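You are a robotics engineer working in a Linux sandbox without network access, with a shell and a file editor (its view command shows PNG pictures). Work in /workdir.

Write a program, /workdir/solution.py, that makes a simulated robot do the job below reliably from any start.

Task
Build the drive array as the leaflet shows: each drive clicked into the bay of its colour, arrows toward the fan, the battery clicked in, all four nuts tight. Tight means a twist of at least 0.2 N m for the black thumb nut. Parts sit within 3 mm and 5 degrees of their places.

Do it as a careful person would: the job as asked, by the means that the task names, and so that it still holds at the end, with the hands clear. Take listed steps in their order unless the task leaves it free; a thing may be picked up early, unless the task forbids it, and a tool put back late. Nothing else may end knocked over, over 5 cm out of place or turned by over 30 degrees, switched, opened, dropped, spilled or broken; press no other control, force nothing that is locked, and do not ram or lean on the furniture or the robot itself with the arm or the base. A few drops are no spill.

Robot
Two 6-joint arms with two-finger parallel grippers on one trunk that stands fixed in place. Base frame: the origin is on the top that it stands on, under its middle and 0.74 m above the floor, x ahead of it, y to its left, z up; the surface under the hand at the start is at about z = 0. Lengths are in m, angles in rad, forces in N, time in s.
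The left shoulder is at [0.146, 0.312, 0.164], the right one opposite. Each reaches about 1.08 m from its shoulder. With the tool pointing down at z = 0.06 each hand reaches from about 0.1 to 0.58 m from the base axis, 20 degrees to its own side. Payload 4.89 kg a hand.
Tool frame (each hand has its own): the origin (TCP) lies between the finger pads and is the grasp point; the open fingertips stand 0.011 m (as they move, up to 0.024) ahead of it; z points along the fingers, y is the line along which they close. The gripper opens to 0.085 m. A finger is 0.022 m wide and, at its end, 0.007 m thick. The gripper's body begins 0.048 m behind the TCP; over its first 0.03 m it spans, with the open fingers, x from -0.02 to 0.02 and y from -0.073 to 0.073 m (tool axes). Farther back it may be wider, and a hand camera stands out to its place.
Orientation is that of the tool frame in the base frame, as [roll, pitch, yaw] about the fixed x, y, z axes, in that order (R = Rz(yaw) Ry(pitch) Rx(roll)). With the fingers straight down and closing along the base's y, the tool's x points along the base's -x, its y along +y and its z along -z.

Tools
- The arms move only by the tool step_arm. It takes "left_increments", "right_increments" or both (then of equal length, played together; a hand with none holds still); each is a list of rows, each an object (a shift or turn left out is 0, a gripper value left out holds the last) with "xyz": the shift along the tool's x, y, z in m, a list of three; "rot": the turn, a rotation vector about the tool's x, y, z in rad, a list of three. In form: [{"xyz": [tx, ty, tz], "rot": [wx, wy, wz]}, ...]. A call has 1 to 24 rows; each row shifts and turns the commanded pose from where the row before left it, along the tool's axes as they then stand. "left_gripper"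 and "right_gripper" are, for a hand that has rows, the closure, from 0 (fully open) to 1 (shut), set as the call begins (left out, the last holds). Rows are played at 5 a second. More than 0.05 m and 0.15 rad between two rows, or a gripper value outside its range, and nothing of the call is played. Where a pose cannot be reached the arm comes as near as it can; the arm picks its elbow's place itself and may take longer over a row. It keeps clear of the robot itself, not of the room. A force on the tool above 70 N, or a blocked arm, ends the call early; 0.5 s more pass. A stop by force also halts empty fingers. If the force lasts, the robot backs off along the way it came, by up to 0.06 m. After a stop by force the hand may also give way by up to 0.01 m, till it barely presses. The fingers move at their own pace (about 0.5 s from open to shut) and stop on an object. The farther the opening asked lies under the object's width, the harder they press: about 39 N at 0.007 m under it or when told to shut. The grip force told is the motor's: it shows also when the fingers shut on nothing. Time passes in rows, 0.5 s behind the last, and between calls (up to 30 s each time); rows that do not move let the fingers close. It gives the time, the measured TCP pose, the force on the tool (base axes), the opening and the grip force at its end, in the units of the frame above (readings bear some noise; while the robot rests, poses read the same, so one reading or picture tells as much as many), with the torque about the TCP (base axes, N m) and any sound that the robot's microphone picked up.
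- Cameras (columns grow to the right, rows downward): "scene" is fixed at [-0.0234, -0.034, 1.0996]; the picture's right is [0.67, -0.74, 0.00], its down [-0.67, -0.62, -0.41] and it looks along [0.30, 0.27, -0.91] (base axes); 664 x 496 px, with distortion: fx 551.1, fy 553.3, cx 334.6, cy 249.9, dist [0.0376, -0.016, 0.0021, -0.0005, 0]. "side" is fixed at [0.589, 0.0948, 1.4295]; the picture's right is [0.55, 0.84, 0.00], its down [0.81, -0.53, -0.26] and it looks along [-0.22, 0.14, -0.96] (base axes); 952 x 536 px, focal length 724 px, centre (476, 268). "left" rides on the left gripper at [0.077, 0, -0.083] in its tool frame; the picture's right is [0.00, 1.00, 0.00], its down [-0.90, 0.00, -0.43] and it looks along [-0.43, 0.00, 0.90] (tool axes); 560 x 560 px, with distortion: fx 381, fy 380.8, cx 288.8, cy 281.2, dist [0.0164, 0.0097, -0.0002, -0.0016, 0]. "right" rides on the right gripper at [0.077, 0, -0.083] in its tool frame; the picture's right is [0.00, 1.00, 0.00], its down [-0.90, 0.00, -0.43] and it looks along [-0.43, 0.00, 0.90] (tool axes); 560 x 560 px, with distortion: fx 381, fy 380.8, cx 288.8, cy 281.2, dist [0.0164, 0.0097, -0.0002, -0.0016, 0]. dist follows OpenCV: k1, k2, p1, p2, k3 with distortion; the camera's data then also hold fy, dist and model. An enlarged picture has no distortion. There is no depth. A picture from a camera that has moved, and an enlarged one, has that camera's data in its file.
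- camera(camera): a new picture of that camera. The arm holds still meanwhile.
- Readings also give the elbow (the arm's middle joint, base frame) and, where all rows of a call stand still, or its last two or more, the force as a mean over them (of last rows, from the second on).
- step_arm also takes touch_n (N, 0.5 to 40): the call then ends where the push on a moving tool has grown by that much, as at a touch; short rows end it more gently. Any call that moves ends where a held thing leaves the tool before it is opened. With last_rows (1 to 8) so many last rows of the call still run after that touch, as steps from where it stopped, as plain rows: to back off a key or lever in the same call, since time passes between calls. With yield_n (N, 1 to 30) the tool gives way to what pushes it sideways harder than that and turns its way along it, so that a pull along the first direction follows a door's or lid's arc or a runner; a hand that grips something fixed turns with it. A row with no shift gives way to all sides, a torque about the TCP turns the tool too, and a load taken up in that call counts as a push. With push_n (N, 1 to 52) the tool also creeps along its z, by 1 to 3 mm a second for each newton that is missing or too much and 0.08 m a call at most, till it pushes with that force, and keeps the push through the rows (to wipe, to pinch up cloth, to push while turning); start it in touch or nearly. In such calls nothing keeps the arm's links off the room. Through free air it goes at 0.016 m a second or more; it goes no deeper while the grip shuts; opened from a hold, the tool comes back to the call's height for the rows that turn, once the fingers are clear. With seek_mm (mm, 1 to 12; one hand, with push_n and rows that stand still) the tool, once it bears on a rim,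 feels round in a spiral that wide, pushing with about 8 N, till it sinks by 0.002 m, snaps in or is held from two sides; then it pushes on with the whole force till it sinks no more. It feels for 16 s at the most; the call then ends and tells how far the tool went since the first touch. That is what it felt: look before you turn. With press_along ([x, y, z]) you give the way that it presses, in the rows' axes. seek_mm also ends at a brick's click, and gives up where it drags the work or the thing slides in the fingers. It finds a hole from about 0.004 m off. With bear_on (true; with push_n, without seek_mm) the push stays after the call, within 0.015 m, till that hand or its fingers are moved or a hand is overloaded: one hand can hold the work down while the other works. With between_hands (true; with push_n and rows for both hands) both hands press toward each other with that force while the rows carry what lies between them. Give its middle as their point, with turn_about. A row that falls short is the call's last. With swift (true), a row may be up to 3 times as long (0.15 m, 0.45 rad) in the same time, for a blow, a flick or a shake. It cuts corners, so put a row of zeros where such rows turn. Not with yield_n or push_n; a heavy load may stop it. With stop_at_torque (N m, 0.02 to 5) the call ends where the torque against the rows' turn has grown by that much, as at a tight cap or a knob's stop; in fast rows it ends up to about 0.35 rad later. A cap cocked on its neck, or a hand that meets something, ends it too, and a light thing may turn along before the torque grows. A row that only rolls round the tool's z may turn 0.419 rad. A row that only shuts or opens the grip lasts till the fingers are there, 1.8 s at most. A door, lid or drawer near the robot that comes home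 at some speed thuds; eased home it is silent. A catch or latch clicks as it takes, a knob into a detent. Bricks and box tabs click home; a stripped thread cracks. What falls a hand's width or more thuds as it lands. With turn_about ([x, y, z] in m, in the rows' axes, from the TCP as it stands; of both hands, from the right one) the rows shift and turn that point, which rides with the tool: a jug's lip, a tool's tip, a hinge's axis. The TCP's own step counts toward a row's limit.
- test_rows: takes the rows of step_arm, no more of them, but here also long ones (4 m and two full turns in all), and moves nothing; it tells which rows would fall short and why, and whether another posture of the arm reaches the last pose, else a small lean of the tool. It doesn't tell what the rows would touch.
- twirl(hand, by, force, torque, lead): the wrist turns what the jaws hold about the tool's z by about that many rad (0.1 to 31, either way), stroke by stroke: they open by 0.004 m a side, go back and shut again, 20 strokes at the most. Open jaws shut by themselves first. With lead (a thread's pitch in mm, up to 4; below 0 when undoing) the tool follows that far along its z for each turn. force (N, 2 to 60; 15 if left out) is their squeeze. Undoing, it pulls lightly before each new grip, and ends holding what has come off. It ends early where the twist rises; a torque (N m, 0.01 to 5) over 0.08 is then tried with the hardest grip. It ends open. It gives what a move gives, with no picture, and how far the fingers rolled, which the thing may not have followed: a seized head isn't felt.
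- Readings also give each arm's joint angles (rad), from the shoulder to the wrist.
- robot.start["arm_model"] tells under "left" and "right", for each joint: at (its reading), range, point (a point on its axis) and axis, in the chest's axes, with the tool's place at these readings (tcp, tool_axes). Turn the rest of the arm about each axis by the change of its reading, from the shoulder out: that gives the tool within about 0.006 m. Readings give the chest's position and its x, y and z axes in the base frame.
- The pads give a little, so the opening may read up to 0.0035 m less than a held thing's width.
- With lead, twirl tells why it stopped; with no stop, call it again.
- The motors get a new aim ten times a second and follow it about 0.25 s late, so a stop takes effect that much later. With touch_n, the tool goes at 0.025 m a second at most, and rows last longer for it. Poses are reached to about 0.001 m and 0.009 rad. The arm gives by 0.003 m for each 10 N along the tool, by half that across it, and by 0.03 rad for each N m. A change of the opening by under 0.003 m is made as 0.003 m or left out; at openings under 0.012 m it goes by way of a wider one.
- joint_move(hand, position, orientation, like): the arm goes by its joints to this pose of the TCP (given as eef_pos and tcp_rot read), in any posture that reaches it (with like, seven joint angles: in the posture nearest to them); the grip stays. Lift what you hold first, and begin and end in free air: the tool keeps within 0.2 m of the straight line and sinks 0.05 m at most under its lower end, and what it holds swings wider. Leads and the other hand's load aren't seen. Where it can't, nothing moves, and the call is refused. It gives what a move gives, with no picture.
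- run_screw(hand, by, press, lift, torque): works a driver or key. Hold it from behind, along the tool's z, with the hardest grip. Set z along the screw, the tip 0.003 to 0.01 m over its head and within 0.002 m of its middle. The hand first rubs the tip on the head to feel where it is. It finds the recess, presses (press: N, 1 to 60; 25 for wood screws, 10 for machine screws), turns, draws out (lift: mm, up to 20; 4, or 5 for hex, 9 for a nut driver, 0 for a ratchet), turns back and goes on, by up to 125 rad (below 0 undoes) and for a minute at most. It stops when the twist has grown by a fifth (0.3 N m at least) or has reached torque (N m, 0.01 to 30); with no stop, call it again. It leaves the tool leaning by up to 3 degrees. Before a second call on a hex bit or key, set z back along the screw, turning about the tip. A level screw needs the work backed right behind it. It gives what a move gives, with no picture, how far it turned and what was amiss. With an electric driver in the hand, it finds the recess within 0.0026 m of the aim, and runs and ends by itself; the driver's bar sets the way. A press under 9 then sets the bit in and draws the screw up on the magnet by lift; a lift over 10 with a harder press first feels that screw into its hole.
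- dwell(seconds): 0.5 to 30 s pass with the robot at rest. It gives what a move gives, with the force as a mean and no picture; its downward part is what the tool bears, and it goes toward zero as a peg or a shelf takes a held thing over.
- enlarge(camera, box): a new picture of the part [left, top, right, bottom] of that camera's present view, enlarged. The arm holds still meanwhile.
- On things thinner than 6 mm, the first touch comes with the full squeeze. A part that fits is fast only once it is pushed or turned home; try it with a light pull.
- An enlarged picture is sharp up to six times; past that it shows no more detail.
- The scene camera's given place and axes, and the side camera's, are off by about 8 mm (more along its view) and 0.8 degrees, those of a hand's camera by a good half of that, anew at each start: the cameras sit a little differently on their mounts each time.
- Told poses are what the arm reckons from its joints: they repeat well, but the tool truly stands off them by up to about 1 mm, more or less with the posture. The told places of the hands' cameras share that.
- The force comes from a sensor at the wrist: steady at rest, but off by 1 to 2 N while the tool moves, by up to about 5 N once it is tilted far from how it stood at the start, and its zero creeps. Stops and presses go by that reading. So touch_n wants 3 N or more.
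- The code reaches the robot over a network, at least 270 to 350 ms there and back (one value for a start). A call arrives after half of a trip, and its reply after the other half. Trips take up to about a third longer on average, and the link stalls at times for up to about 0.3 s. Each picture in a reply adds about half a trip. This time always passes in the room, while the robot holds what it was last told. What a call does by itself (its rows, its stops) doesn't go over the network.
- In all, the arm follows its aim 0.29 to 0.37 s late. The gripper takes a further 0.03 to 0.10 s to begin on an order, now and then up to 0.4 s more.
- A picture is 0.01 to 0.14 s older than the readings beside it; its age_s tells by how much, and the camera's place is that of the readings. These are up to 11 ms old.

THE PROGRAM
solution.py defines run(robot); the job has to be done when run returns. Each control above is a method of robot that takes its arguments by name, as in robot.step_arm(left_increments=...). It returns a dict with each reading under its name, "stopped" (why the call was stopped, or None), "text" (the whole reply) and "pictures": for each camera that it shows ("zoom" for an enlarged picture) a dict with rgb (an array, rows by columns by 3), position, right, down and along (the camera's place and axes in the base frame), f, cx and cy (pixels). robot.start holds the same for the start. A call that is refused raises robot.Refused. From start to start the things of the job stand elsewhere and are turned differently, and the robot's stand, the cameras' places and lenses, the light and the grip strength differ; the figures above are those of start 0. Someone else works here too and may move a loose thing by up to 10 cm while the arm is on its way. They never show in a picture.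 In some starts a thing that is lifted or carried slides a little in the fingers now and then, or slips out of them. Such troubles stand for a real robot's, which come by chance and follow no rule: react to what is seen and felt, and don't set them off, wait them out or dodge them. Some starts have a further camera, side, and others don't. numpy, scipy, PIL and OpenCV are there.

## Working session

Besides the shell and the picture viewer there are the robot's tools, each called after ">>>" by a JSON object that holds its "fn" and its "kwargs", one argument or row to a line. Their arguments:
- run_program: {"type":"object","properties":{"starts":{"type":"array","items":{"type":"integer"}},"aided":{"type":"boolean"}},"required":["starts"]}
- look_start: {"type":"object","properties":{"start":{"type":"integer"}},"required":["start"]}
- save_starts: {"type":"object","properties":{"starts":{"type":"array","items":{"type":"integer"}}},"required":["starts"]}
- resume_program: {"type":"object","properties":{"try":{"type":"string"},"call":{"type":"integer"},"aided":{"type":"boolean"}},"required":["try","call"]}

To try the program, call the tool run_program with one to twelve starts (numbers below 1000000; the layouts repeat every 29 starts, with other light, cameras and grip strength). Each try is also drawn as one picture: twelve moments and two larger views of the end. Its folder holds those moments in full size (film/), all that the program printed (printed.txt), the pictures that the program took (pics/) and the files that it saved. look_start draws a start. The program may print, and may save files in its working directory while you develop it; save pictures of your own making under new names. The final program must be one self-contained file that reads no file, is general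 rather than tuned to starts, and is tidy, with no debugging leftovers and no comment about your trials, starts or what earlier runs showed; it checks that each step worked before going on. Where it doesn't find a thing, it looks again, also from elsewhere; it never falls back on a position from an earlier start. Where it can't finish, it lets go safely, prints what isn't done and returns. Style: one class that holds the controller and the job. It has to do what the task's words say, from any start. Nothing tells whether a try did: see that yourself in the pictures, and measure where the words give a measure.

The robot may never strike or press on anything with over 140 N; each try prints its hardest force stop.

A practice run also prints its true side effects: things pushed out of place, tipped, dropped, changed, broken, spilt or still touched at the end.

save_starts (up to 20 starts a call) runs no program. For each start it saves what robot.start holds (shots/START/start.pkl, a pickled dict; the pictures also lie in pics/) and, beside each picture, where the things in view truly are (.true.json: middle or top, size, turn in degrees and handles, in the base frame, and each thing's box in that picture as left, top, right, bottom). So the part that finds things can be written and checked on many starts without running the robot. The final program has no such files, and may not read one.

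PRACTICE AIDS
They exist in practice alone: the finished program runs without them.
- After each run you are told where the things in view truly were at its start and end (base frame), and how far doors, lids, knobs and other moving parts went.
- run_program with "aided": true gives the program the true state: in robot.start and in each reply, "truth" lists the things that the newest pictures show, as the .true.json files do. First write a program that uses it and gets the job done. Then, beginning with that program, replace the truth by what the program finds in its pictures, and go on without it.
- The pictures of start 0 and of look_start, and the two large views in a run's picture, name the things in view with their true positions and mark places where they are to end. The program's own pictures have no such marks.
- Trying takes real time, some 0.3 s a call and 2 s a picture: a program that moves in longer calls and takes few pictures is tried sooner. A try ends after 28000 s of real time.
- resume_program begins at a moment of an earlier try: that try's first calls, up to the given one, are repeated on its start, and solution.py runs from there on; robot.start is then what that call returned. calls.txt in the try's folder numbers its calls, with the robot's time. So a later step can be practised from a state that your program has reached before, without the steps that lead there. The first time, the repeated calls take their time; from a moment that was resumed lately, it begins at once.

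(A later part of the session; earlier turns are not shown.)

```bash
cd /workdir && cat src/b_vision.py src/b2_shapes.py
```

```text
# ---------------------------------------------------------------- pictures

def told_pose(picture):
    """The camera's pose as the robot tells it: x to the picture's right, y down, z along the view."""
    axes = np.array([picture['right'], picture['down'], picture['along']]).T
    return pose(picture['position'], Rotation.from_matrix(axes).as_rotvec())


def make_view(picture, correction, balls):
    """An undistorted picture with its camera, its edges, and the pixels that the robot (balls that cover it) leaves clear."""
    smooth = cv2.GaussianBlur(picture['rgb'].astype(np.float32), (0, 0), np.clip(picture['f'] / 1000, 0.7, 1.5))
    view = Record(told=told_pose(picture), camera=told_pose(picture) @ correction, f=picture['f'], rgb=smooth, edges=edge_field(smooth),
                  centre=np.array([picture['cx'], picture['cy']]) - 0.5)
    covered = np.zeros(smooth.shape[:2], np.uint8)
    for pixel, depth, radius in zip(project(view, balls[:, :3]), apply(inverse(view.camera), balls[:, :3])[:, 2], balls[:, 3]):
        if depth > 1.5 * radius:
            cv2.circle(covered, pixel.round().astype(int).tolist(), int(view.f * radius / depth), 1, -1)
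    view.clear = covered == 0
    return view


def brightness(rgb):
    return np.maximum(np.maximum(rgb[..., 0], rgb[..., 1]), rgb[..., 2])


def edge_field(rgb):
    """Squared colour gradients at twice their angle, so that their sign drops out, relative to the brightness around."""
    gx, gy = (cv2.Sobel(rgb, -1, *order, scale=1 / 8) for order in ((1, 0), (0, 1)))
    level = cv2.GaussianBlur(brightness(rgb), (0, 0), 5) + 25
    return np.stack([dot(gx, gx) - dot(gy, gy), 2 * dot(gx, gy)], -1) / level[..., None] ** 2


def project(view, points):
    seen = apply(inverse(view.camera), points)
    return view.f * seen[..., :2] / np.maximum(seen[..., 2:], 1e-3) + view.centre


def on_level(view, pixels, height):
    """Where the rays through pixels meet a level plane."""
    rays = np.concatenate([(pixels - view.centre) / view.f, np.ones_like(pixels[..., :1])], -1) @ view.camera[:3, :3].T
    return view.camera[:3, 3] + rays * (height - view.camera[2, 3]) / rays[..., 2:]


def in_frame(view, pixels, border=3):
    return np.all((pixels > border) & (pixels < np.array(view.rgb.shape[1::-1]) - 1 - border), axis=-1)


def look_up(image, pixels):
    grid = np.atleast_3d(pixels[None] if pixels.ndim == 2 else pixels).astype(np.float32)
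    return cv2.remap(image, grid, None, cv2.INTER_LINEAR).reshape(*pixels.shape[:-1], -1)


def hue_match(rgb, colour):
    """From 0 to 1, how well pixels fit one of the kit's strong colours."""
    hue, saturation, value = np.moveaxis(cv2.cvtColor(np.float32(rgb).reshape(1, -1, 3), cv2.COLOR_RGB2HSV)[0], -1, 0)
    middle, width, least = HUES[colour]
    match = np.clip(1.5 - np.abs((hue - middle + 180) % 360 - 180) / width, 0, 1) * np.clip((saturation - least) / 0.1 + 0.5, 0, 1)
    return (match * (value > 20)).reshape(np.shape(rgb)[:-1])


def label_places():
    return [(colour, np.array([side * LABEL_X, BAYS[colour], 0])) for colour in DRIVES for side in (-1, 1)]


def find_labels(view):
    """The chassis' pose and the pixels of its colour labels, as (pose, {label number: pixel}); None if not seen."""
    blobs, grain = [], (view.camera[2, 3] - DECK) / view.f
    for colour in DRIVES:
        mask = (hue_match(view.rgb, colour) > 0.5).astype(np.uint8)
        for contour in cv2.findContours(mask, cv2.RETR_EXTERNAL, cv2.CHAIN_APPROX_NONE)[0]:
            if len(contour) > 12 and in_frame(view, contour).all():
                rim = on_level(view, contour[:, 0].astype(float), DECK)[:, :2].astype(np.float32) * 1000
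                sides, moments = np.sort(cv2.minAreaRect(rim)[1]), cv2.moments(rim)
                if np.allclose(sides / 1000 + grain, LABEL, rtol=0.2, atol=grain) and moments['m00'] > 0.75 * sides.prod():
                    blobs.append((colour, np.array([moments['m10'], moments['m01'], 0]) / moments['m00'] / 1000 + UP * DECK))
    places = label_places()
    pairs = [(k, spot) for k, (colour, _) in enumerate(places) for seen, spot in blobs if seen == colour]
    best = None, {}
    for (i, a), (j, b) in itertools.combinations(pairs, 2):
        seen, drawn = b - a, places[j][1] - places[i][1]
        if np.linalg.norm(drawn) > 0.06 and abs(np.linalg.norm(seen) / np.linalg.norm(drawn) - 1) < 0.08:
            T = pose((a + b) / 2) @ spin(np.arctan2(*seen[1::-1]) - np.arctan2(*drawn[1::-1])) @ pose(-(places[i][1] + places[j][1]) / 2)
            found = {k: project(view, spot) for k, spot in pairs if np.linalg.norm(apply(T, places[k][1]) - spot) < 0.006}
            if len(found) > len(best[1]):
                best = T, found
    return best if len(best[1]) >= 5 else None


def fit_mount(views):
    """The error in the camera's told place, and the chassis' pose, from several views of the labels."""
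    sightings = [(view, *found) for view in views if (found := find_labels(view))]
    if len(sightings) < 3:
        return None
    first, places = sightings[0][1], np.array([place for _, place in label_places()])

    def misfit(x):
        correction, chassis = pose(x[:3], x[3:6]), shifted(first @ spin(x[9]), x[6:9])
        rows = [x[:6] / [0.02, 0.02, 0.02, 0.03, 0.03, 0.03], [x[8] / 0.003]]
        for view, _, found in sightings:
            seen = apply(inverse(view.told @ correction) @ chassis, places[list(found)])
            rows.append(((seen[:, :2] - (np.array(list(found.values())) - view.centre) / view.f * seen[:, 2:]) * 1000).ravel())
        return np.concatenate(rows)

    fit = least_squares(misfit, np.zeros(10), x_scale=0.001, loss='soft_l1', f_scale=0.5)
    return pose(fit.x[:3], fit.x[3:6]), shifted(first @ spin(fit.x[9]), fit.x[6:9]), np.median(np.abs(fit.fun[7:])) / 1000


# ---------------------------------------------------------------- shapes, and fitting them to edges in pictures

def ring(diameter, count=24):
    angles = (np.arange(count) + 0.5) * 2 * np.pi / count
    return np.stack([np.cos(angles), np.sin(angles)], 1) * diameter / 2


def oblong(width, length):
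    return np.array([(1, 1), (-1, 1), (-1, -1), (1, -1)]) * (width / 2, length / 2)


def sides_of(outline, height):
    """Starts, ends and outward normals of the sides of a level outline."""
    starts = np.c_[outline, np.full(len(outline), height)]
    ends = np.roll(starts, -1, 0)
    return starts, ends, unit(np.cross(ends - starts, UP))


def edge(start, end, first, second, chamfer=0.0, smooth=False):
    """Rows of samples along an edge: point, direction, the normals of its two faces, chamfer, smoothness."""
    length = np.linalg.norm(end - start)
    count = max(1, round(np.sqrt(length / 0.0008) - 1.2))
    return [np.r_[start + (end - start) * (k + 0.5) / count, (end - start) / length, first, second, chamfer, smooth]
            for k in range(count)]


def mark(outline, height, normal=UP):
    """The edges of a print or a hole on a level face."""
    return [row for start, end, _ in zip(*sides_of(outline, height)) for row in edge(start, end, normal, normal)], []


def prism(outline, low, high, chamfer=0.0):
    """The edges of an upright prism, and the planes that bound it."""
    starts, ends, normals = sides_of(outline, low)
    lift, rows = UP * (high - low), []
    for start, end, normal, before in zip(starts, ends, normals, np.roll(normals, 1, 0)):
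        rows += edge(start, end, normal, -UP, chamfer) + edge(start + lift, end + lift, normal, UP, chamfer)
        rows += edge(start, start + lift, normal, before, chamfer, len(outline) > 4)
    return rows, [np.r_[np.c_[normals, dot(normals, starts)], [(0, 0, 1, high), (0, 0, -1, -low)]]]


def shape(*pieces):
    return Record(edges=np.array([row for rows, _ in pieces for row in rows]), solids=[solid for _, solids in pieces for solid in solids])


def arrows():
    return [np.array([(0, -0.0048), (0.0076, 0.0046), (-0.0076, 0.0046)]) + (x, 0) for x in (-0.0227, 0, 0.0227)]


def make_shapes():
    shapes = {}
    for kind in BAYS:
        width, thickness, height = SIZES[kind]
        prints = [mark(arrow, height / 2) for arrow in arrows() if kind in DRIVES]
        shapes[kind] = shape(prism(oblong(width, thickness), -height / 2, height / 2, 0.0013), *prints)
    for kind, body in (('sleeve', [prism(ring(0.016), -0.043, 0.043)]),
                       ('nut', [prism(ring(0.027, 12), -0.004, 0.008), prism(ring(0.0144, 12), -0.008, -0.004)])):
        shapes[kind] = shape(*body, *(mark(ring(0.007, 12), end * SIZES[kind][2] / 2, end * UP) for end in (-1, 1)))
    holes = [mark(ring(0.008, 12) + post, 0.0015) for post in POSTS]
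    shapes['plate'] = shape(prism(oblong(*SIZES['plate'][:2]), -0.0015, 0.0015), *holes,
                            prism(oblong(*HANDLE[:2]), HANDLE_TOP - HANDLE[2] - 0.0015, HANDLE_TOP - 0.0015, 0.0032))
    slots = [mark(oblong(*np.add(SIZES[kind][:2], 0.0016)) + (0, y), 0) for kind, y in BAYS.items()]
    labels = [mark(oblong(*LABEL) + place[:2], 0) for _, place in label_places()]
    posts = [piece for post in POSTS for piece in (prism(ring(0.006, 16) + post, 0, POST_TOP - 0.001), mark(ring(0.0043, 12) + post, POST_TOP))]
    shapes['chassis'] = shape(*slots, *labels, *posts, mark(oblong(*CHASSIS[:2]), 0))
    shapes['post'] = shape(prism(ring(0.006, 16), -0.011, -0.001), mark(ring(0.0043, 12), 0))
    return shapes


def box_solid(T, size):
    normals = np.r_[T[:3, :3].T, -T[:3, :3].T]
    return np.c_[normals, normals @ T[:3, 3] + np.tile(size, 2) / 2]


def hidden(points, eye, solids):
    """Which points are hidden from the eye by convex solids, each given as rows of (normal, offset)."""
    if not len(solids) or not len(points):
        return np.zeros(len(points), bool)
    planes, firsts = np.concatenate(solids), np.cumsum([0] + [len(solid) for solid in solids[:-1]])
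    rate, room = (eye - points) @ planes[:, :3].T + 1e-12, planes[:, 3] - points @ planes[:, :3].T
    enter = np.maximum.reduceat(np.where(rate < 0, room / rate, 0), firsts, axis=1)
    leave = np.minimum.reduceat(np.where(rate > 0, room / rate, 1), firsts, axis=1)
    return np.any(np.maximum(enter, 0) < leave, axis=1)


def in_sight(view, points, solids):
    """Which points are in the picture, and hidden neither by the robot nor by the solids."""
    pixels = project(view, points)
    seen = in_frame(view, pixels)
    seen[seen] = view.clear[tuple(pixels[seen, ::-1].round().astype(int).T)]
    seen[seen] = ~hidden(points[seen], view.camera[:3, 3], solids)
    return seen


def visible_edges(view, form, T, solids):
    """Points, directions and weights of the edge samples of a shape at pose T that a view shows."""
    point, along, first, second = np.split(form.edges[:, :12], 4, axis=1)
    chamfer, smooth = form.edges[:, 12:13], form.edges[:, 13] > 0
    eye = apply(inverse(T), view.camera[:3, 3])
    ray = unit(eye - point)
    facing = np.stack([dot(first, ray), dot(second, ray)])
    outline = facing.min(0) <= 0
    inward = np.where(outline[:, None], np.where((np.abs(facing[0]) < np.abs(facing[1]))[:, None], second, first), (first + second) / 2)
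    point = point - chamfer * inward
    seen = (facing.max(0) > 0) & (outline | ~smooth) & (np.abs(dot(along, ray)) < 0.998)
    seen[seen] = ~hidden(point[seen], eye, [solid - (0, 0, 0, 0.0012) for solid in form.solids])
    seen[seen] = in_sight(view, apply(T, point[seen]), solids)
    return point[seen], along[seen], np.where(outline | (chamfer[:, 0] == 0), 1, 0.3)[seen]


def nearby_edges(view, form, T, solids, reach):
    """For each visible sample: how a move of the shape shifts it across its edge, and the picture's edges within reach."""
    point, along, weight = visible_edges(view, form, T, solids)
    if len(point) < 3:
        return None
    M = inverse(view.camera) @ T
    seen = apply(M, point)
    plane = unit(np.cross(seen, along @ M[:3, :3].T))
    across, grain = unit(plane[:, :2]), seen[:, 2] * np.linalg.norm(plane[:, :2], axis=1) / view.f
    steps = np.arange(-(half := min(int(reach / grain.min()) + 3, 70)), half + 1.0)
    found = look_up(view.edges, project(view, apply(T, point))[:, None] + steps[:, None] * across[:, None])
    x, y = across.T[..., None]
    strength = np.sqrt(np.maximum(found[..., 0] * (x * x - y * y) + found[..., 1] * 2 * x * y, 0))
    before, peak, after = strength[:, :-2], strength[:, 1:-1], strength[:, 2:]
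    place = steps[1:-1] + np.clip((after - before) / (2 * (2 * peak - before - after) + 1e-9), -0.5, 0.5)
    normal = plane @ M[:3, :3]
    return Record(motion=np.c_[normal, np.cross(point, normal)], weight=weight, grain=grain[:, None], offset=place * grain[:, None],
                  trust=((peak > before) & (peak >= after)) * peak ** 2 / (peak ** 2 + FAINT ** 2), contrast=peak)


def fit_shape(views, form, start, give, solids=(), reach=0.003):
    """The pose near the start at which a shape's edges lie on those in the views; give is how freely it moves, in its own axes."""
    T, stiffness = start, np.diag(1 / np.array(give) ** 2)
    for widths in np.geomspace(reach, 0.0003, 12).reshape(3, 4):
        sights = [sight for view in views if (sight := nearby_edges(view, form, T, solids, 2.5 * widths[0]))]
        moved, move = np.concatenate(step_between(start, T)), np.zeros(6)
        for width in widths:
            matrix, vector = stiffness.copy(), -stiffness @ moved
            for sight in sights:
                spread = np.maximum(width, 0.7 * sight.grain)
                pull = sight.trust * sight.contrast ** 0.5 * np.exp(-0.5 * ((sight.offset - (sight.motion @ move)[:, None]) / spread) ** 2)
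                total = pull.sum(1) + 1e-9
                weighted = sight.motion.T * sight.weight * total / (total + 0.05) / spread[:, 0] ** 2 / 4
                matrix += weighted @ sight.motion
                vector += weighted @ (dot(pull, sight.offset) / total)
            move = np.linalg.solve(matrix, vector)
        T = T @ pose(move[:3], move[3:])
    return T


def support(views, form, T, solids=()):
    """From 0 to 1, how much of what should be seen of a shape's edges the views do show."""
    shown = due = 0
    for view in views:
        if sight := nearby_edges(view, form, T, solids, 0.001):
            near = np.exp(-0.5 * (sight.offset / np.maximum(0.0005, 0.8 * sight.grain)) ** 2)
            shown, due = shown + sight.weight @ (sight.trust * near).max(1), due + sight.weight.sum()
    return shown / (due + 5)


def best_fit(views, form, starts, give, solids=(), reach=0.003):
    """The best supported of the fits from several starts, as (support, pose)."""
    fits = [fit_shape(views, form, start, give, solids, reach) for start in starts]
    scores = [support(views, form, T, solids) for T in fits]
    return max(scores), fits[np.argmax(scores)]


FAINT = 0.012
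SHAPES = make_shapes()
```

```bash
cd /workdir && cat src/b3_search.py src/c_motion.py
```

```text
# ---------------------------------------------------------------- searching the table for parts

def likeness(rgb, kind):
    """From 0 to 1, how well pixels fit a part's colour."""
    if kind in HUES:
        return hue_match(rgb, kind)
    top = brightness(rgb)
    return np.clip((0.4 - (top + brightness(-rgb)) / (top + 30)) / 0.2, 0, 1)


def from_above(views, area, height):
    """The views laid onto a level plane over the area (corner, corner), each with the mask of what it covers."""
    grid = np.array([[CELL, 0, area[0][0]], [0, CELL, area[0][1]], [0, 0, height], [0, 0, 1]])
    extent = ((area[1] - area[0]) / CELL).astype(int).tolist()
    for view in views:
        lens = np.array([[view.f, 0, view.centre[0]], [0, view.f, view.centre[1]], [0, 0, 1]])
        warp = lens @ (inverse(view.camera) @ grid)[:3]
        rgb, clear = (cv2.warpPerspective(image, warp, extent, flags=cv2.INTER_LINEAR | cv2.WARP_INVERSE_MAP)
                      for image in (view.rgb, view.clear.astype(np.float32)))
        yield rgb, cv2.erode(np.uint8(clear > 0.99), np.ones((3, 3))).astype(np.float32)


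def stamp(outline, yaw):
    """Kernels for an outline, given in cells: two for its edges at twice their angle, and one for its inside."""
    starts, ends, normals = (apply(spin(yaw), rows)[:, :2] for rows in sides_of(outline, 0))
    half = int(np.abs(starts).max()) + 2
    kernels = np.zeros((3, 2 * half + 1, 2 * half + 1), np.float32)
    corners = np.round((np.array([starts, ends]) + half) * 16).astype(np.int32)
    for start, end, (x, y) in zip(*corners.tolist(), normals):
        weight = 1 / len(outline) / max(np.abs(np.subtract(end, start)).max() / 16, 1)
        for kernel, value in zip(kernels, (x * x - y * y, 2 * x * y)):
            cv2.line(kernel, start, end, float(value * weight), shift=4)
    cv2.fillConvexPoly(kernels[2], corners[0], 1, shift=4)
    kernels[2] /= kernels[2].sum()
    return kernels


def peaks(score, cell, count):
    """Rows and columns of a map's highest separate peaks."""
    tops = np.argwhere((score == ndimage.maximum_filter(score, int(0.014 / cell) * 2 + 1)) & (score > 0.05))
    return sorted(map(tuple, tops), key=lambda top: -score[top])[:count]


def outline_guesses(views, area, kind, stance, floor, count):
    """Poses at which the top of a part, resting so on a floor of that height, matches the views: (score, pose)."""
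    width, length, height = np.abs(stance[:3, :3] @ SIZES[kind])
    circle = kind in ROUND and slant(stance) < 0.1
    edges = colour = cover = 0
    for rgb, seen in from_above(views, area, floor + height):
        field = edge_field(rgb)
        edges += field * (seen / (np.hypot(field[..., 0], field[..., 1]) + 4 * FAINT ** 2))[..., None]
        colour, cover = colour + likeness(rgb, kind) * seen, cover + seen
    skip = int(np.sqrt(max(width, length) / 0.012))
    layers = [cv2.GaussianBlur(layer / (cover + 0.7), (0, 0), 0.7 * skip)[::skip, ::skip] for layer in (edges[..., 0], edges[..., 1], colour)]
    outline = (ring(width, 12) if circle else oblong(width, length)) / (CELL * skip)
    yaws, scores = [0] if circle else np.arange(36) * np.pi / 36, []
    for yaw in yaws:
        square, diagonal, inside = (cv2.filter2D(layer, -1, kernel, borderType=cv2.BORDER_CONSTANT) for layer, kernel in zip(layers, stamp(outline, yaw)))
        scores.append((square + diagonal) * (0.1 + inside))
    score, turn = np.max(scores, 0), np.argmax(scores, 0)
    return [(score[top], pose((*(area[0] + np.flip(top) * CELL * skip), floor + height / 2)) @ spin(yaws[turn[top]]) @ stance)
            for top in peaks(score, CELL * skip, count)]


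def dark_spots(views, area, floor, count):
    """Places where most views show a nut-sized dark spot on lighter ground: (score, pose)."""
    darkness = cover = 0
    for rgb, seen in from_above(views, area, floor + 0.012):
        light = np.log(cv2.GaussianBlur(brightness(rgb), (0, 0), 0.003 / CELL) + 10)
        around = np.sort([np.roll(light, shift, (0, 1)) for shift in np.round(ring(0.046, 12) / CELL).astype(int)], axis=0)[2]
        seen = cv2.erode(seen, np.ones((15, 15)))
        darkness, cover = darkness + np.clip(around - light, -0.2, 0.8) * likeness(rgb, 'nut') * seen, cover + seen
    score = cv2.GaussianBlur(darkness / (cover + 0.7), (0, 0), 2)
    return [(score[top], pose((*(area[0] + np.flip(top) * CELL), floor + 0.008))) for top in peaks(score, CELL, count)]


def distinct(found, spacing):
    """The best of scored poses, with those left out that lie close to a better one."""
    kept = []
    for score, T in sorted(found, key=lambda item: -item[0]):
        if all(np.linalg.norm(T[:3, 3] - other[:3, 3]) > spacing for _, other in kept):
            kept.append((score, T))
    return kept


def face_points(kind, T, axis, sign, spans):
    """A grid of points on one face of a part; spans are shares of the half size along the face's two axes."""
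    grid = np.insert(np.array(list(itertools.product(*spans))), axis, sign, axis=1)
    return apply(T, grid * SIZES[kind] / 2)


def seen_mean(views, points, solids, measure):
    """The mean of a measure of (view, pixels) over the points that are in sight."""
    values = [measure(view, project(view, points[seen])) for view in views if (seen := in_sight(view, points, solids)).any()]
    return np.concatenate(values).mean() if values else 0


def colour_fits(views, kind, T, solids):
    axis = np.argmax(np.abs(T[2, :3]))
    points = face_points(kind, T, axis, np.sign(T[2, axis]), [np.linspace(-1, 1, 6) * (0.6 if kind in ROUND else 0.88)] * 2)
    return seen_mean(views, points, solids, lambda view, pixels: likeness(look_up(view.rgb, pixels), kind)) > 0.3


def right_way(views, kind, T, solids):
    """Tells a part's top from its foot, which is bare of print, and which way a drive's arrows point."""
    if kind in BAYS and slant(T) > 0.6:
        band = 1 - np.linspace(0.005, 0.024, 12) / (SIZES[kind][2] / 2)
        busy = [sum(seen_mean([view for view in views if side * apply(inverse(T), view.camera[:3, 3])[1] > 0.05],
                              face_points(kind, T, 1, side, [np.linspace(-0.7, 0.7, 20), end * band]), solids,
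                              lambda view, pixels: np.linalg.norm(look_up(view.edges, pixels), axis=-1) ** 0.5) for side in (-1, 1))
                for end in (1, -1)]
        T = T @ lean(np.pi * np.argmax(busy))
    elif kind != 'nut' and T[2, 2] < 0:
        T = T @ lean(np.pi)
    return max((T, T @ spin(np.pi)), key=lambda T: support(views, SHAPES[kind], T, solids)) if kind in DRIVES else T


def fit_nut(views, guess, solids):
    """The pose, whichever way it lies, of a nut near the guess: (support, pose)."""
    form, give = SHAPES['nut'], (0.006, 0.006, 0.006, 0.3, 0.3, 0.3)
    turns = [spin(2 * np.pi * k / count) @ lean(tilt) for tilt, count in ((0, 1), (0.4, 6), (0.9, 8), (1.57, 10), (2.3, 6), (np.pi, 1))
             for k in range(count)]
    starts = [pose(guess[:3, 3] + UP * height) @ turn @ pose((0, 0, -0.002)) @ spin(twist)
              for turn in turns for height, twist in ((-0.002, 0), (0.006, 0.26))]
    fits = sorted((best_fit(views, form, [start], give, solids, 0.005) for start in starts), key=lambda fit: -fit[0])
    flip = pose((0, 0, 0.004)) @ lean(np.pi)
    return best_fit(views, form, [T @ way @ spin(twist) for _, T in fits[:4] for way in (np.eye(4), flip) for twist in (0, 0.17, 0.35)],
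                    give, solids, 0.002)


def nut_guesses(views, area, floors, count):
    """Likely places of nuts on floors of these heights: (score, pose)."""
    rounds = [(score * 1.5, T) for floor in floors for score, T in outline_guesses(views, area, 'nut', np.eye(4), floor, count)]
    return distinct(rounds + dark_spots(views, area, np.mean(floors), count), 0.018)[:count]


def find_parts(views, area, kind, solids, anyhow):
    """Parts of a kind in the area, as (support, pose), the best first: those that stand on the table or the board, or those that lie anyhow."""
    stances, floors, tries, loose = [np.eye(4)], (0, BOARD_TOP), 3, 0.02
    if anyhow:
        stances += {'plate': [], 'sleeve': [lean(np.pi / 2)]}.get(kind, [lean(np.pi / 2), pose(rotvec=(np.pi / 2, 0, 0))])
        floors, tries, loose = (0, BOARD_TOP, 0.02, 0.032, DECK, 0.06), 25, 0.15
    chance, found = np.random.default_rng(0), []
    for stance in stances:
        count = 6 if kind == 'sleeve' else 3
        guesses = [guess for floor in floors for guess in outline_guesses(views, area, kind, stance, floor, count)]
        for _, guess in distinct(guesses, 0.012)[:count + anyhow]:
            top = pose(guess[:3, 3] + UP * np.abs(stance[2, :3] @ SIZES[kind]) / 2)
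            close = sorted(views, key=lambda view: np.linalg.norm(view.camera[:3, 3] - top[:3, 3]) + 9 * ~in_sight(view, top[None, :3, 3], solids)[0])[:4]
            starts = [top @ pose(chance.normal(0, 0.001 + 0.015 * loose, 3), chance.normal(0, (loose, loose, 0.03))) @ inverse(top) @ guess
                      for _ in range(tries)]
            give = (0.005, 0.005, 0.005, 1.5 * loose, 1.5 * loose, 0.2)
            T = right_way(close, kind, best_fit(close, SHAPES[kind], [guess] + starts, give, solids, 0.005)[1], solids)
            score, T = best_fit(close, SHAPES[kind], [T], give, solids, 0.002)
            if colour_fits(close, kind, T, solids):
                found.append((score, T))
    return distinct(found, 0.015 if kind == 'sleeve' else 0.03)


CELL = 0.0015


class DriveArrayJob:
    """The controller for both arms, and the job that they do. A step that goes wrong raises RuntimeError and is tried anew."""

    def __init__(self, robot):
        self.robot = robot
        self.now = robot.start
        chest = np.array(self.now['chest position'])
        self.arms = {hand: read_arm(self.now['arm_model'][hand], chest) for hand in HANDS}
        self.aim = {hand: snapped(self.tool(hand)) for hand in HANDS}
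        self.lens = {hand: self.now['pictures'][hand] for hand in HANDS}
        self.mount = {hand: inverse(self.tool(hand)) @ told_pose(self.lens[hand]) for hand in HANDS}
        self.correction = {hand: np.eye(4) for hand in HANDS}
        self.hand = HANDS[0]
        self.bench = None  # the frame on the table under the chassis, as it first stood
        self.chassis = None
        self.parts = []
        self.decoys = []  # sightings that a close look did not bear out
        self.shunned = []  # tool poses at which a grip came to nothing
        self.held = None
        self.heard = ''

    # ------------------------------------------------------------ moving

    def tool(self, hand=None):
        hand = hand or self.hand
        return pose(self.now[hand + '_eef_pos'], Rotation.from_euler('xyz', self.now[hand + '_tcp_rot']).as_rotvec())

    def opening(self):
        return self.now[self.hand + '_finger_gap']

    def note(self, reply):
        """Takes in a move's reply, and raises if the held part has left the fingers."""
        self.now = reply
        self.heard += ' '.join(text for text in reply['text'].split('\n') if text.startswith('heard'))
        if self.held:
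            self.held.pose = self.tool() @ self.held.in_hand
            if self.opening() < self.held.grip.width - 0.004:
                self.held, self.aim[self.hand] = None, self.tool()
                raise RuntimeError('it slipped out of the fingers')

    def follow(self, poses, gap=None, rest=2, **options):
        """Plays the poses and then some still rows. False if a touch or the arm's limits ended it early."""
        hand = self.hand
        poses = list(poses) or [self.aim[hand]]
        poses += [poses[-1]] * rest
        if gap is not None:
            options[hand + '_gripper'] = float(np.clip(1 - gap / OPEN, 0, 1))
        for first in range(0, len(poses), 24):
            start, chunk = self.aim[hand], poses[first:first + 24]
            self.aim[hand] = chunk[-1]
            self.note(self.robot.step_arm(**{hand + '_increments': rows_along(start, chunk)}, **options))
            if 'as much as was asked' in self.now['text']:
                way = unit(chunk[-1][:3, 3] - start[:3, 3])
                self.aim[hand] = shifted(chunk[-1], way * dot(way, self.tool()[:3, 3] - chunk[-1][:3, 3]))
                return False
            if self.now['stopped'] or 'out of reach' in self.now['text']:
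                self.note(self.robot.step_arm(**{hand + '_increments': [{}, {}]}))
                self.aim[hand] = self.tool()
                return False
        return True

    def glide(self, goal, stride=0.045, **options):
        return self.follow(line(self.aim[self.hand], goal, stride), **options)

    def rise(self, height, **options):
        return self.glide(raised(self.aim[self.hand], height), **options)

    def settle(self, goal, point=(0, 0, 0)):
        """Brings a point of the tool to where it would be at the goal, as exactly as the arm can be aimed."""
        for _ in range(3):
            lag = inverse(self.aim[self.hand]) @ self.tool()
            wanted, aims = goal @ inverse(lag), []
            for roll, pitch in itertools.product(np.radians([0, -0.5, 0.5]), repeat=2):
                turned = snapped(wanted @ pose(rotvec=(roll, pitch, 0)))
                aims.append(snapped(shifted(turned, apply(goal, point) - apply(turned @ lag, point))))
            errors = [np.hypot(np.linalg.norm((apply(T, point) - apply(goal, point)) * (1, 1, 0.3)), 0.02 * apart(T, goal)[1])
                      for T in [aim @ lag for aim in aims] + [self.tool()]]
            if errors[-1] < min(errors[:-1]) + 0.00015:
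                return
            if not self.glide(aims[np.argmin(errors[:-1])], stride=0.02):
                raise RuntimeError('the hand cannot get to its place')

    def fixtures(self):
        """The boxes of the drive rack, the fan holder and the chassis' body."""
        stands = slab((-0.037, 0.062), (0.159, 0.321), 0.022), slab((0.097, 0.2), (-0.275, -0.17), 0.023)
        return [(self.bench @ T, size) for T, size in stands] + [(self.chassis @ pose((0, 0, -CHASSIS[2] / 2)), CHASSIS)]

    def floors(self):
        """The boxes of the table, the kit's board and the board next to it."""
        boards = slab((-0.072, 0.217), (-0.34, 0.34), BOARD_TOP), slab((-0.072, 0.217), (-1.1, -0.367), BOARD_TOP)
        return [(pose((0.3, 0, -0.1)), (2, 3, 0.2))] + [(self.bench @ T, size) for T, size in boards]

    def standing(self, without=None):
        """The boxes of all that stands on the floors: camera pole, other work, wall, leaflet, pegs, posts and parts."""
        boxes = [slab((-0.12, 0.05), (-0.045, 0.045), 0.075), slab((-0.26, -0.08), (-0.04, 0.04), 1.2)]
        if self.bench is None:
            return boxes
        room = [slab((-0.072, 0.217), (-1.1, -0.56), 0.06), slab((0.24, 0.46), (-0.95, -0.05), 0.08), slab((0.44, 0.64), (-1.5, 1.5), 1.5),
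                (pose((0.36, 0.19, 0.11), (0, 0.54, 0)), (0.08, 0.45, 0.31))]
        room += [(pose((x, y, 0)), (0.006, 0.006, 0.06)) for x in (-0.0325, 0.0325) for y in (-0.19, -0.245)]
        boxes += [(self.bench @ T, size) for T, size in room] + self.fixtures()
        boxes += [(self.chassis @ pose((x, y, POST_TOP / 2)), (0.006, 0.006, POST_TOP)) for x, y in POSTS]
        return boxes + self.boxes_of_parts(without) + [(decoy.pose, (0.024, 0.024, 0.03)) for decoy in self.decoys if decoy.kind == 'nut']

    def boxes_of_parts(self, without=None):
        return [box for part in self.parts if part is not without for box in part_boxes(part.kind, part.pose)]

    def obstacles(self, without=None):
        if self.bench is None:
            return self.standing() + [slab((0.12, 0.9), (-1.5, 1.5), 0.2), slab((-0.5, 0.9), (-1.5, 1.5), 0.01)]
        unseen = [] if self.parts else [(self.bench @ pose((0.05, 0, 0)), (0.6, 1.2, 0.27))]
        return self.floors() + self.standing(without) + unseen

    def parked(self, hand):
        """The posture in which an arm is folded back out of the other's way."""
        return np.array([-0.9 if hand == 'left' else -0.3, -0.6, 1.25, 0, np.pi / 2, 0])

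    def clearance(self, hand, poses, gap, boxes, load=None):
        """For each tool pose, by how much the arm clears the boxes and the robot, beyond the margins it needs."""
        arm, other = self.arms[hand], HANDS[hand == HANDS[0]]
        q = posture_for(arm, np.array(poses))
        spare = np.full(len(q), -1.0)
        with np.errstate(invalid='ignore'):
            inside = np.all((q > arm.low) & (q < arm.high), axis=1)
        if not inside.any():
            return spare
        T, capsules = skeleton(arm, q[inside])
        balls = hand_balls(gap)
        gripper, radii = apply(T, balls[:, :3]), balls[:, 3]
        links, link_radii = capsule_balls(capsules[1:])
        wrist, wrist_radii = capsule_balls(capsules[3:])
        resting = posture_for(self.arms[other], self.aim[other]) if hand == self.hand else self.parked(other)
        body = skeleton(self.arms[other], resting)[1] + capsules[:2]
        gaps = [box_gaps(gripper, boxes) - radii - np.where(radii > 0.01, 0.005, 0.001), box_gaps(links, boxes) - link_radii - 0.005,
                capsule_gaps(gripper, body) - radii - 0.012, capsule_gaps(wrist, body) - wrist_radii - 0.012]
        if load is not None:
            load = apply(T, load)
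            gaps += [box_gaps(load, boxes) - 0.009, capsule_gaps(load, body) - 0.005]
        spare[inside] = np.concatenate(gaps, axis=1).min(1)
        return spare

    def route(self, hand, start, goal, gap, boxes, load=None):
        """Poses that lead up from the start, over and down to the goal; None if there is no clear way."""
        arm, heights = self.arms[hand], np.array([0, 0.02, 0.04, 0.07, 0.1, 0.13, 0.16, 0.2, 0.25, 0.3])
        ends = []
        for T in (start, goal):
            column = [raised(T, height) for height in heights]
            bare = self.clearance(hand, column, gap, boxes)
            reached = np.minimum.accumulate(bare) >= (min(0, bare[0]) - 0.003 if T is start else -0.002)
            clear = self.clearance(hand, column, gap, boxes, load) >= 0
            ends.append([(heights[k], column[k]) for k in np.flatnonzero(reached & clear)])
        pairs = sorted(itertools.product(*ends), key=lambda pair: pair[0][0] + pair[1][0])
        for margin, ((_, A), (_, B)) in itertools.product((0.012, 0), pairs):
            qa, qb = posture_for(arm, np.array([A, B]))
            over = sweep(arm, qa, qb)
            close = skeleton(arm, np.linspace(qa, qb, 3 * len(over) + 2))[0]
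            need = margin * np.minimum(1, np.minimum(*(np.linalg.norm(close[:, :3, 3] - T[:3, 3], axis=1) for T in (A, B))) / 0.08)
            if np.all(self.clearance(hand, close, gap, boxes, load) >= need - 1e-4):
                up = [] if np.allclose(A, start) else line(start, A) + [A]
                down = [] if np.allclose(B, goal) else [B] + line(B, goal)
                return up + over + down
        return None

    def reachable(self, poses):
        """Asks the robot whether it would follow these poses from where it is."""
        picked = [poses[k] for k in np.unique(np.linspace(len(poses) - 1, 0, 24).round().astype(int))]
        reply = self.robot.test_rows(**{self.hand + '_increments': rows_along(self.aim[self.hand], picked)})
        return 'fall short' not in reply['text']

    def travel(self, goal, gap=None):
        """Takes the hand, with what it holds, to a pose by a clear way. False if there is none."""
        load = load_points(self.held.kind, self.held.in_hand) if self.held else None
        poses = self.route(self.hand, self.aim[self.hand], snapped(goal), gap or self.opening(), self.obstacles(self.held), load)
        return poses is not None and self.reachable(poses) and self.follow(poses, gap)

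    def withdraw(self):
        """Raises the hand from where it starts and draws it back from the wall."""
        x, _, z = self.aim[self.hand][:3, 3]
        self.rise(0.42 - z, rest=0)
        self.glide(shifted(self.aim[self.hand], (min(0, 0.48 - x), 0, 0.06)), rest=0)

    def use(self, hand):
        """Makes this the working hand, with the other arm folded back."""
        if hand != self.hand:
            if not self.travel(skeleton(self.arms[self.hand], self.parked(self.hand))[0][0]):
                raise RuntimeError(f'the {self.hand} arm finds no way to fold back')
            self.hand = hand

    def change_hands(self):
        self.use(HANDS[self.hand == HANDS[0]])

    # ------------------------------------------------------------ choosing how to take a part, and where to

    def seats(self, kind):
        """The free poses, in the chassis frame, that count as a part's place, and how deep it goes in there."""
        height, sleeve = SIZES[kind][2], SIZES['sleeve'][2]
        if kind in BAYS:
            return [pose((0, BAYS[kind], height / 2 - BAY_DEPTH)) @ spin(yaw) for yaw in (0, np.pi)[:1 if kind in DRIVES else 2]], BAY_DEPTH
        if kind == 'plate':
            return [pose((0, 0, sleeve + height / 2)) @ spin(yaw) for yaw in (0, np.pi)], POST_TOP - sleeve
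        floor = 0 if kind == 'sleeve' else sleeve + SIZES['plate'][2]
        taken = [tuple(part.seat[:2, 3]) for part in self.parts if part.kind == kind and part.seat is not None]
        return [pose((*post, floor + height / 2)) @ spin(yaw) for post in POSTS if post not in taken
                for yaw in np.arange(8) * np.pi / 4], POST_TOP - floor

    def resting_places(self, part, stances):
        """Poses in which a part may be set down on a free, flat spot."""
        spots = [(x, y, 0) for x in (-0.13, -0.17) for y in np.arange(-0.28, 0.1, 0.04)]
        spots = apply(self.bench, spots + [(0.15, y, BOARD_TOP) for y in np.arange(-0.12, 0.29, 0.04)])
        room = box_gaps(spots + 0.01 * UP, self.standing(part) + [(pose(arm.base), (0.4, 0.4, 1)) for arm in self.arms.values()])
        best = distinct([(min(free, 0.07) - 0.02 * np.linalg.norm(spot - part.pose[:3, 3]), pose(spot))
                         for free, spot in zip(room, spots) if free > max(SIZES[part.kind][:2]) / 2 + 0.012], 0.07)
        return [raised(spot, np.abs(stance[2, :3] @ SIZES[part.kind]) / 2) @ spin(yaw) @ stance
                for _, spot in best[:4] for stance in stances for yaw in np.arange(8) * np.pi / 4]

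    def ways(self, part, grips, goals, depth):
        """Yields ways to take the part to one of the goals, clear by the robot's model, the simplest first."""
        boxes, sources, ways = self.obstacles(part), np.array(alike(part.kind, part.pose)), []
        for hand, grip in itertools.product(HANDS, grips if goals else []):
            takes, puts = sources @ grip.pose, np.array(goals) @ grip.pose
            if takes[:, 2, 2].min() > -0.4 or puts[:, 2, 2].min() > -0.4:
                continue
            spare = self.clearance(hand, [*takes, *backed(takes, 0.02), *backed(takes, self.hover(part))], grip.gap, boxes).reshape(3, -1).min(0)
            if spare.max() < 0:
                continue
            spare = np.minimum(spare, self.clearance(hand, takes, grip.width, boxes))
            room = self.clearance(hand, [*puts, *raised(puts, depth + 0.02)], min(grip.width + 0.007, OPEN), boxes).reshape(2, -1).min(0)
            costs = []
            for poses, free in ((takes, spare), (puts, room)):
                roll = posture_for(self.arms[hand], poses)[:, 5]
                costs.append((np.where(free < 0, np.inf, 0.5 * np.arccos(-poses[:, 2, 2].clip(-1, 1)) + 0.03 * np.abs(roll) +
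                                       20 * np.maximum(0, 0.008 - free)), roll))
            again = [sum(np.less(apart(take, old), (0.0025, 0.1)).all() for old in self.shunned) for take in takes]
            cost = (costs[0][0] + again)[:, None] + costs[1][0] + 0.05 * np.abs(costs[0][1][:, None] - costs[1][1])
            for i, k in zip(*np.unravel_index(np.argsort(cost, axis=None)[:3], cost.shape)):
                if np.isfinite(cost[i, k]):
                    ways.append(Record(cost=cost[i, k] + grip.cost + 0.3 * (hand != self.hand), hand=hand, grip=grip, source=sources[i], goal=k))
        for way in sorted(ways, key=lambda way: way.cost)[:30]:
            take, put = way.source @ way.grip.pose, goals[way.goal] @ way.grip.pose
            carry = self.route(way.hand, raised(take, LIFT), raised(put, depth + 0.02), way.grip.width, boxes,
                               load_points(part.kind, inverse(way.grip.pose)))
            if carry is not None:
                way.path = [take, *carry, put]
                yield way

    def hover(self, part):
        """How far from its grip the hand stops for a last look at a part."""
        return 0.19 if part.kind == 'plate' else 0.05

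    def choose(self, part, grips, goals, depth):
        """The simplest way that the robot itself also finds in reach, with that way's hand made ready; None if there is none."""
        for way in itertools.islice(self.ways(part, grips, goals, depth), 12):
            self.use(way.hand)
            approach = self.route(way.hand, self.aim[way.hand], backed(way.path[0], self.hover(part)), way.grip.gap, self.obstacles())
            if approach is not None and self.reachable(approach + way.path[:1]) and self.reachable(approach[::3] + way.path):
                return way
        return None
```

```bash
cd /workdir && cat src/d_look.py
```

```text
    # ------------------------------------------------------------ looking

    def viewpoint(self, point, distance, yaw, tilt):
        """The tool pose from which the camera sees a point, clear of the fingers; tilt 0 looks straight down."""
        mount = self.mount[self.hand]
        turned = spin(yaw) @ DOWN @ lean(np.arcsin(-mount[0, 2]) - tilt)
        return shifted(turned, point - apply(turned @ mount, unit(np.array([0, -0.15, 1])) * distance))

    def facing(self, point):
        return np.arctan2(*(point - self.arms[self.hand].base)[1::-1])

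    def go_and_see(self, viewpoints):
        """Takes the camera to the first of the viewpoints that it can get to."""
        spare = self.clearance(self.hand, viewpoints, OPEN, self.obstacles())
        return any(self.travel(viewpoints[k], OPEN) for k in np.flatnonzero(spare > 0.004)[:6])

    def photo(self, points=None):
        """A view from the working hand's camera, enlarged round the points if any are given."""
        hand, lens = self.hand, self.lens[self.hand]
        extent = np.array(lens['rgb'].shape[1::-1])
        middle, half = extent / 2, extent.min() / 2
        if points is not None:
            seen = apply(inverse(self.tool() @ self.mount[hand] @ self.correction[hand]), points)
            pixels = np.clip(lens['f'] * seen[:, :2] / np.maximum(seen[:, 2:], 0.01) + (lens['cx'], lens['cy']), 0, extent)
            half = np.clip(np.ptp(pixels, axis=0).max() / 2, half / 5, half)
            middle = np.clip((pixels.min(0) + pixels.max(0)) / 2, half, extent - half)
        picture = self.robot.enlarge(camera=hand, box=[int(side) for side in (*(middle - half), *(middle + half))])['pictures']['zoom']
        tool, balls = told_pose(picture) @ inverse(self.mount[hand]), hand_balls(self.opening())[3:]
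        covers = [np.c_[apply(tool, balls[:, :3]), balls[:, 3]]]
        for side, arm in self.arms.items():
            centres, radii = capsule_balls(skeleton(arm, posture_for(arm, self.aim[side]))[1][:2])
            covers.append(np.c_[centres[0], radii * 0.8])
        view = make_view(picture, self.correction[hand], np.concatenate(covers))
        view.tool = tool
        return view

    def surroundings(self, part, margin):
        return np.concatenate([box_points(T, np.add(size, 2 * margin)) for T, size in part_boxes(part.kind, part.pose)])

    def solids(self, without=None):
        """What may hide a part from the camera."""
        known = [box for part in self.parts if part is not without and part.sure for box in part_boxes(part.kind, part.pose)]
        return [box_solid(*box) for box in self.fixtures() + known]

    def find_chassis(self):
        """Looks along the table for the chassis' colour labels."""
        for distance, y in itertools.product((0.42, 0.5), (0.2, 0.05, 0.35, -0.1, -0.25)):
            point = np.array([0.26, y, DECK])
            if self.go_and_see([self.viewpoint(point, distance, self.facing(point), tilt) for tilt in (0.15, 0.35)]):
                if found := find_labels(self.photo()):
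                    self.chassis, self.bench = found[0], raised(found[0], -DECK)
                    return
        raise RuntimeError('the chassis is not to be seen')

    def calibrate(self):
        """Finds how the camera truly sits on the hand, from views with the labels in different parts of the picture."""
        labels = apply(self.chassis, [(x, y, 0) for x in (-0.07, 0.07) for y in (-0.045, 0.095)])
        stations = [(-1.5, 0.3, 0.3, 0), (-0.8, 0.15, 0.34, 0.11), (0, 0.55, 0.3, 0), (0, 0.15, 0.34, -0.11),
                    (0.8, 0.3, 0.38, 0.12), (1.5, 0.1, 0.28, 0), (1.2, 0.15, 0.34, -0.11)]
        views = []
        for extra in (0, 0.05):
            for turn, tilt, distance, aside in stations:
                yaw = self.facing(labels.mean(0)) + turn + 6 * extra
                point = labels.mean(0) + apply(spin(yaw), (0, aside, 0))
                if self.go_and_see([self.viewpoint(point, distance + extra + back, yaw, t) for back in (0, 0.06) for t in (tilt, 0.45, 0.1)]):
                    views.append(self.photo(labels))
            fit = fit_mount(views)
            if fit and fit[2] < 0.0005:
                self.correction[self.hand], self.chassis = fit[:2]
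                self.bench = pose((*self.chassis[:2, 3], 0)) @ spin(heading(self.chassis))
                return
        raise RuntimeError(f'the {self.hand} camera gets no good views of the chassis')

    def track_chassis(self, view):
        """Brings the chassis' pose, and with it the seated parts', up to date from a view."""
        solids = [box_solid(*box) for box in self.boxes_of_parts()]
        give = (0.002, 0.002, 0.0007, 0.003, 0.003, 0.01)
        score, T = best_fit([view], SHAPES['chassis'], [self.chassis], give, solids, 0.002)
        if score < 0.55:
            starts = [self.chassis @ pose((x, y, 0)) for x, y in itertools.product((-0.005, 0, 0.005), repeat=2)]
            score, T = best_fit([view], SHAPES['chassis'], starts, give, solids, 0.004)
        if score > 0.5:
            self.chassis = T
            for part in self.parts:
                if part.seat is not None and part is not self.held:
                    part.pose = T @ part.seat

    def survey(self):
        """Views of the whole table."""
        views = []
        for x, y in [(0.13, y) for y in (0.27, 0.09, -0.09, -0.27, -0.42)] + [(-0.1, y) for y in (-0.42, -0.27, -0.09, 0.09, 0.27)]:
            point = apply(self.bench, (x, y, 0))
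            if self.go_and_see([self.viewpoint(point, 0.45, self.facing(point) + turn, tilt) for tilt in (0.1, 0.3, 0.5, 0.7, -0.15)
                                for turn in (0, 1.57, -1.57, 2.6)]):
                views.append(self.photo())
        return views, np.array([self.bench[:2, 3] - (0.36, 0.55), self.bench[:2, 3] + (0.33, 0.43)])

    def views_round(self, point, distance, frame):
        """Views of a point from three sides, enlarged round the frame's points; the other hand helps out where it has to."""
        views = []
        for _ in HANDS:
            for turn in sorted((-1.6, 0, 1.6), reverse=bool(posture_for(self.arms[self.hand], self.aim[self.hand])[5] < 0)):
                if self.go_and_see([self.viewpoint(point, distance + back, self.facing(point) + turn + extra, tilt)
                                    for back in (0, 0.07) for tilt in (0.5, 0.25, 0.7) for extra in (0, 0.5, -0.5)]):
                    views.append(self.photo(frame))
            if len(views) >= 2:
                break
            self.change_hands()
        return views

    def is_new(self, kind, T):
        """Whether a sighting is clear of the chassis, the parts already known and the decoys."""
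        known = self.fixtures()[-1:] + self.boxes_of_parts() + [(decoy.pose, (0.02,) * 3) for decoy in self.decoys if decoy.kind == kind]
        return box_gaps(T[None, :3, 3], known)[0] > 0.004

    def sightings(self, views, area, kind, wanted, solids):
        """Loose parts of a kind that the views show, as (support, pose), the likeliest first."""
        if kind == 'nut':
            found = nut_guesses(views, area, (0, BOARD_TOP), 12)
            for plate in (part for part in self.parts if part.kind == 'plate' and part.seat is not None):
                above = nut_guesses(views, area, (plate.pose[2, 3] + 0.0015,), 8)
                found = [(score, T) for score, T in found if np.any(np.abs(apply(inverse(plate.pose), T[:3, 3])[:2]) > (0.07, 0.14))]
                found += [(score, T) for score, T in above if np.all(np.abs(apply(inverse(plate.pose), T[:3, 3])[:2]) < (0.065, 0.135))]
            found = [(score - 0.25 * (apply(inverse(self.bench), T[:3, 3])[1] < -0.38), T) for score, T in found if score > 0.3]
            return [(score, T) for score, T in distinct(found, 0.015) if self.is_new(kind, T)][:wanted + 3]
        for anyhow in (False, True):
            found = [(score, T) for score, T in find_parts(views, area, kind, solids, anyhow) if score > 0.45 and self.is_new(kind, T)][:wanted]
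            if len(found) == wanted and all(score > 0.57 for score, _ in found):
                break
        return found

    def scan(self, views, area, kinds):
        """Enters the loose parts of these kinds that the views show, in place of those that were thought to be in the area."""
        for kind in kinds:
            self.parts = [part for part in self.parts if part.kind != kind or part.seat is not None or
                          not np.all((part.pose[:2, 3] > area[0]) & (part.pose[:2, 3] < area[1]))]
            wanted = sum(STEPS, ()).count(kind) - sum(part.kind == kind and part.sure for part in self.parts)
            for score, T in self.sightings(views, area, kind, max(wanted, 1), self.solids()) if views else []:
                self.parts.append(Record(kind=kind, pose=T, seat=None, sure=kind != 'nut' and score > 0.57 and slant(T) < 0.06))

    def inspect(self, part):
        """Looks closely at a part that may lie any way up. False if it is not there."""
        centre, nut = part.pose[:3, 3], part.kind == 'nut'
        views = self.views_round(centre, 0.2 if nut else 0.3, self.surroundings(part, 0.02))
        if not views:
            return False
        solids = self.solids(part)
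        if nut:
            score, T = fit_nut(views, part.pose, solids)
        else:
            give = (0.005, 0.005, 0.005, 0.1, 0.1, 0.1)
            found = [best_fit(views, SHAPES[part.kind], [part.pose], give, solids, 0.004)]
            if found[0][0] < 0.75:
                found += find_parts(views, square(centre, 0.09), part.kind, solids, True)
            score, T = max(found, key=lambda fit: fit[0])
        part.pose, part.sure = right_way(views, part.kind, T, solids), score > (0.7 if nut else 0.6)
        return part.sure

    def forget(self, part):
        self.parts = [other for other in self.parts if other is not part]

    def look_again(self, part):
        """Looks for a part round the place where it was last known to be."""
        centre = part.pose[:3, 3] * (1, 1, 0)
        self.forget(part)
        self.scan(self.views_round(centre, 0.4, None), square(centre, 0.16), [part.kind])

    def find(self, kind):
        """A loose part of this kind whose pose is known; searches ever more widely for one."""
        for search in range(4):
            if search > 1:
                self.change_hands()
                self.decoys = self.decoys if search == 2 else []
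            if search:
                self.scan(*self.survey(), [kind])
            for part in [part for part in self.parts if part.kind == kind and part.seat is None]:
                sighted = part.pose
                if part.sure or self.inspect(part):
                    return part
                self.forget(part)
                self.decoys.append(Record(kind=kind, pose=sighted))
        return None
```

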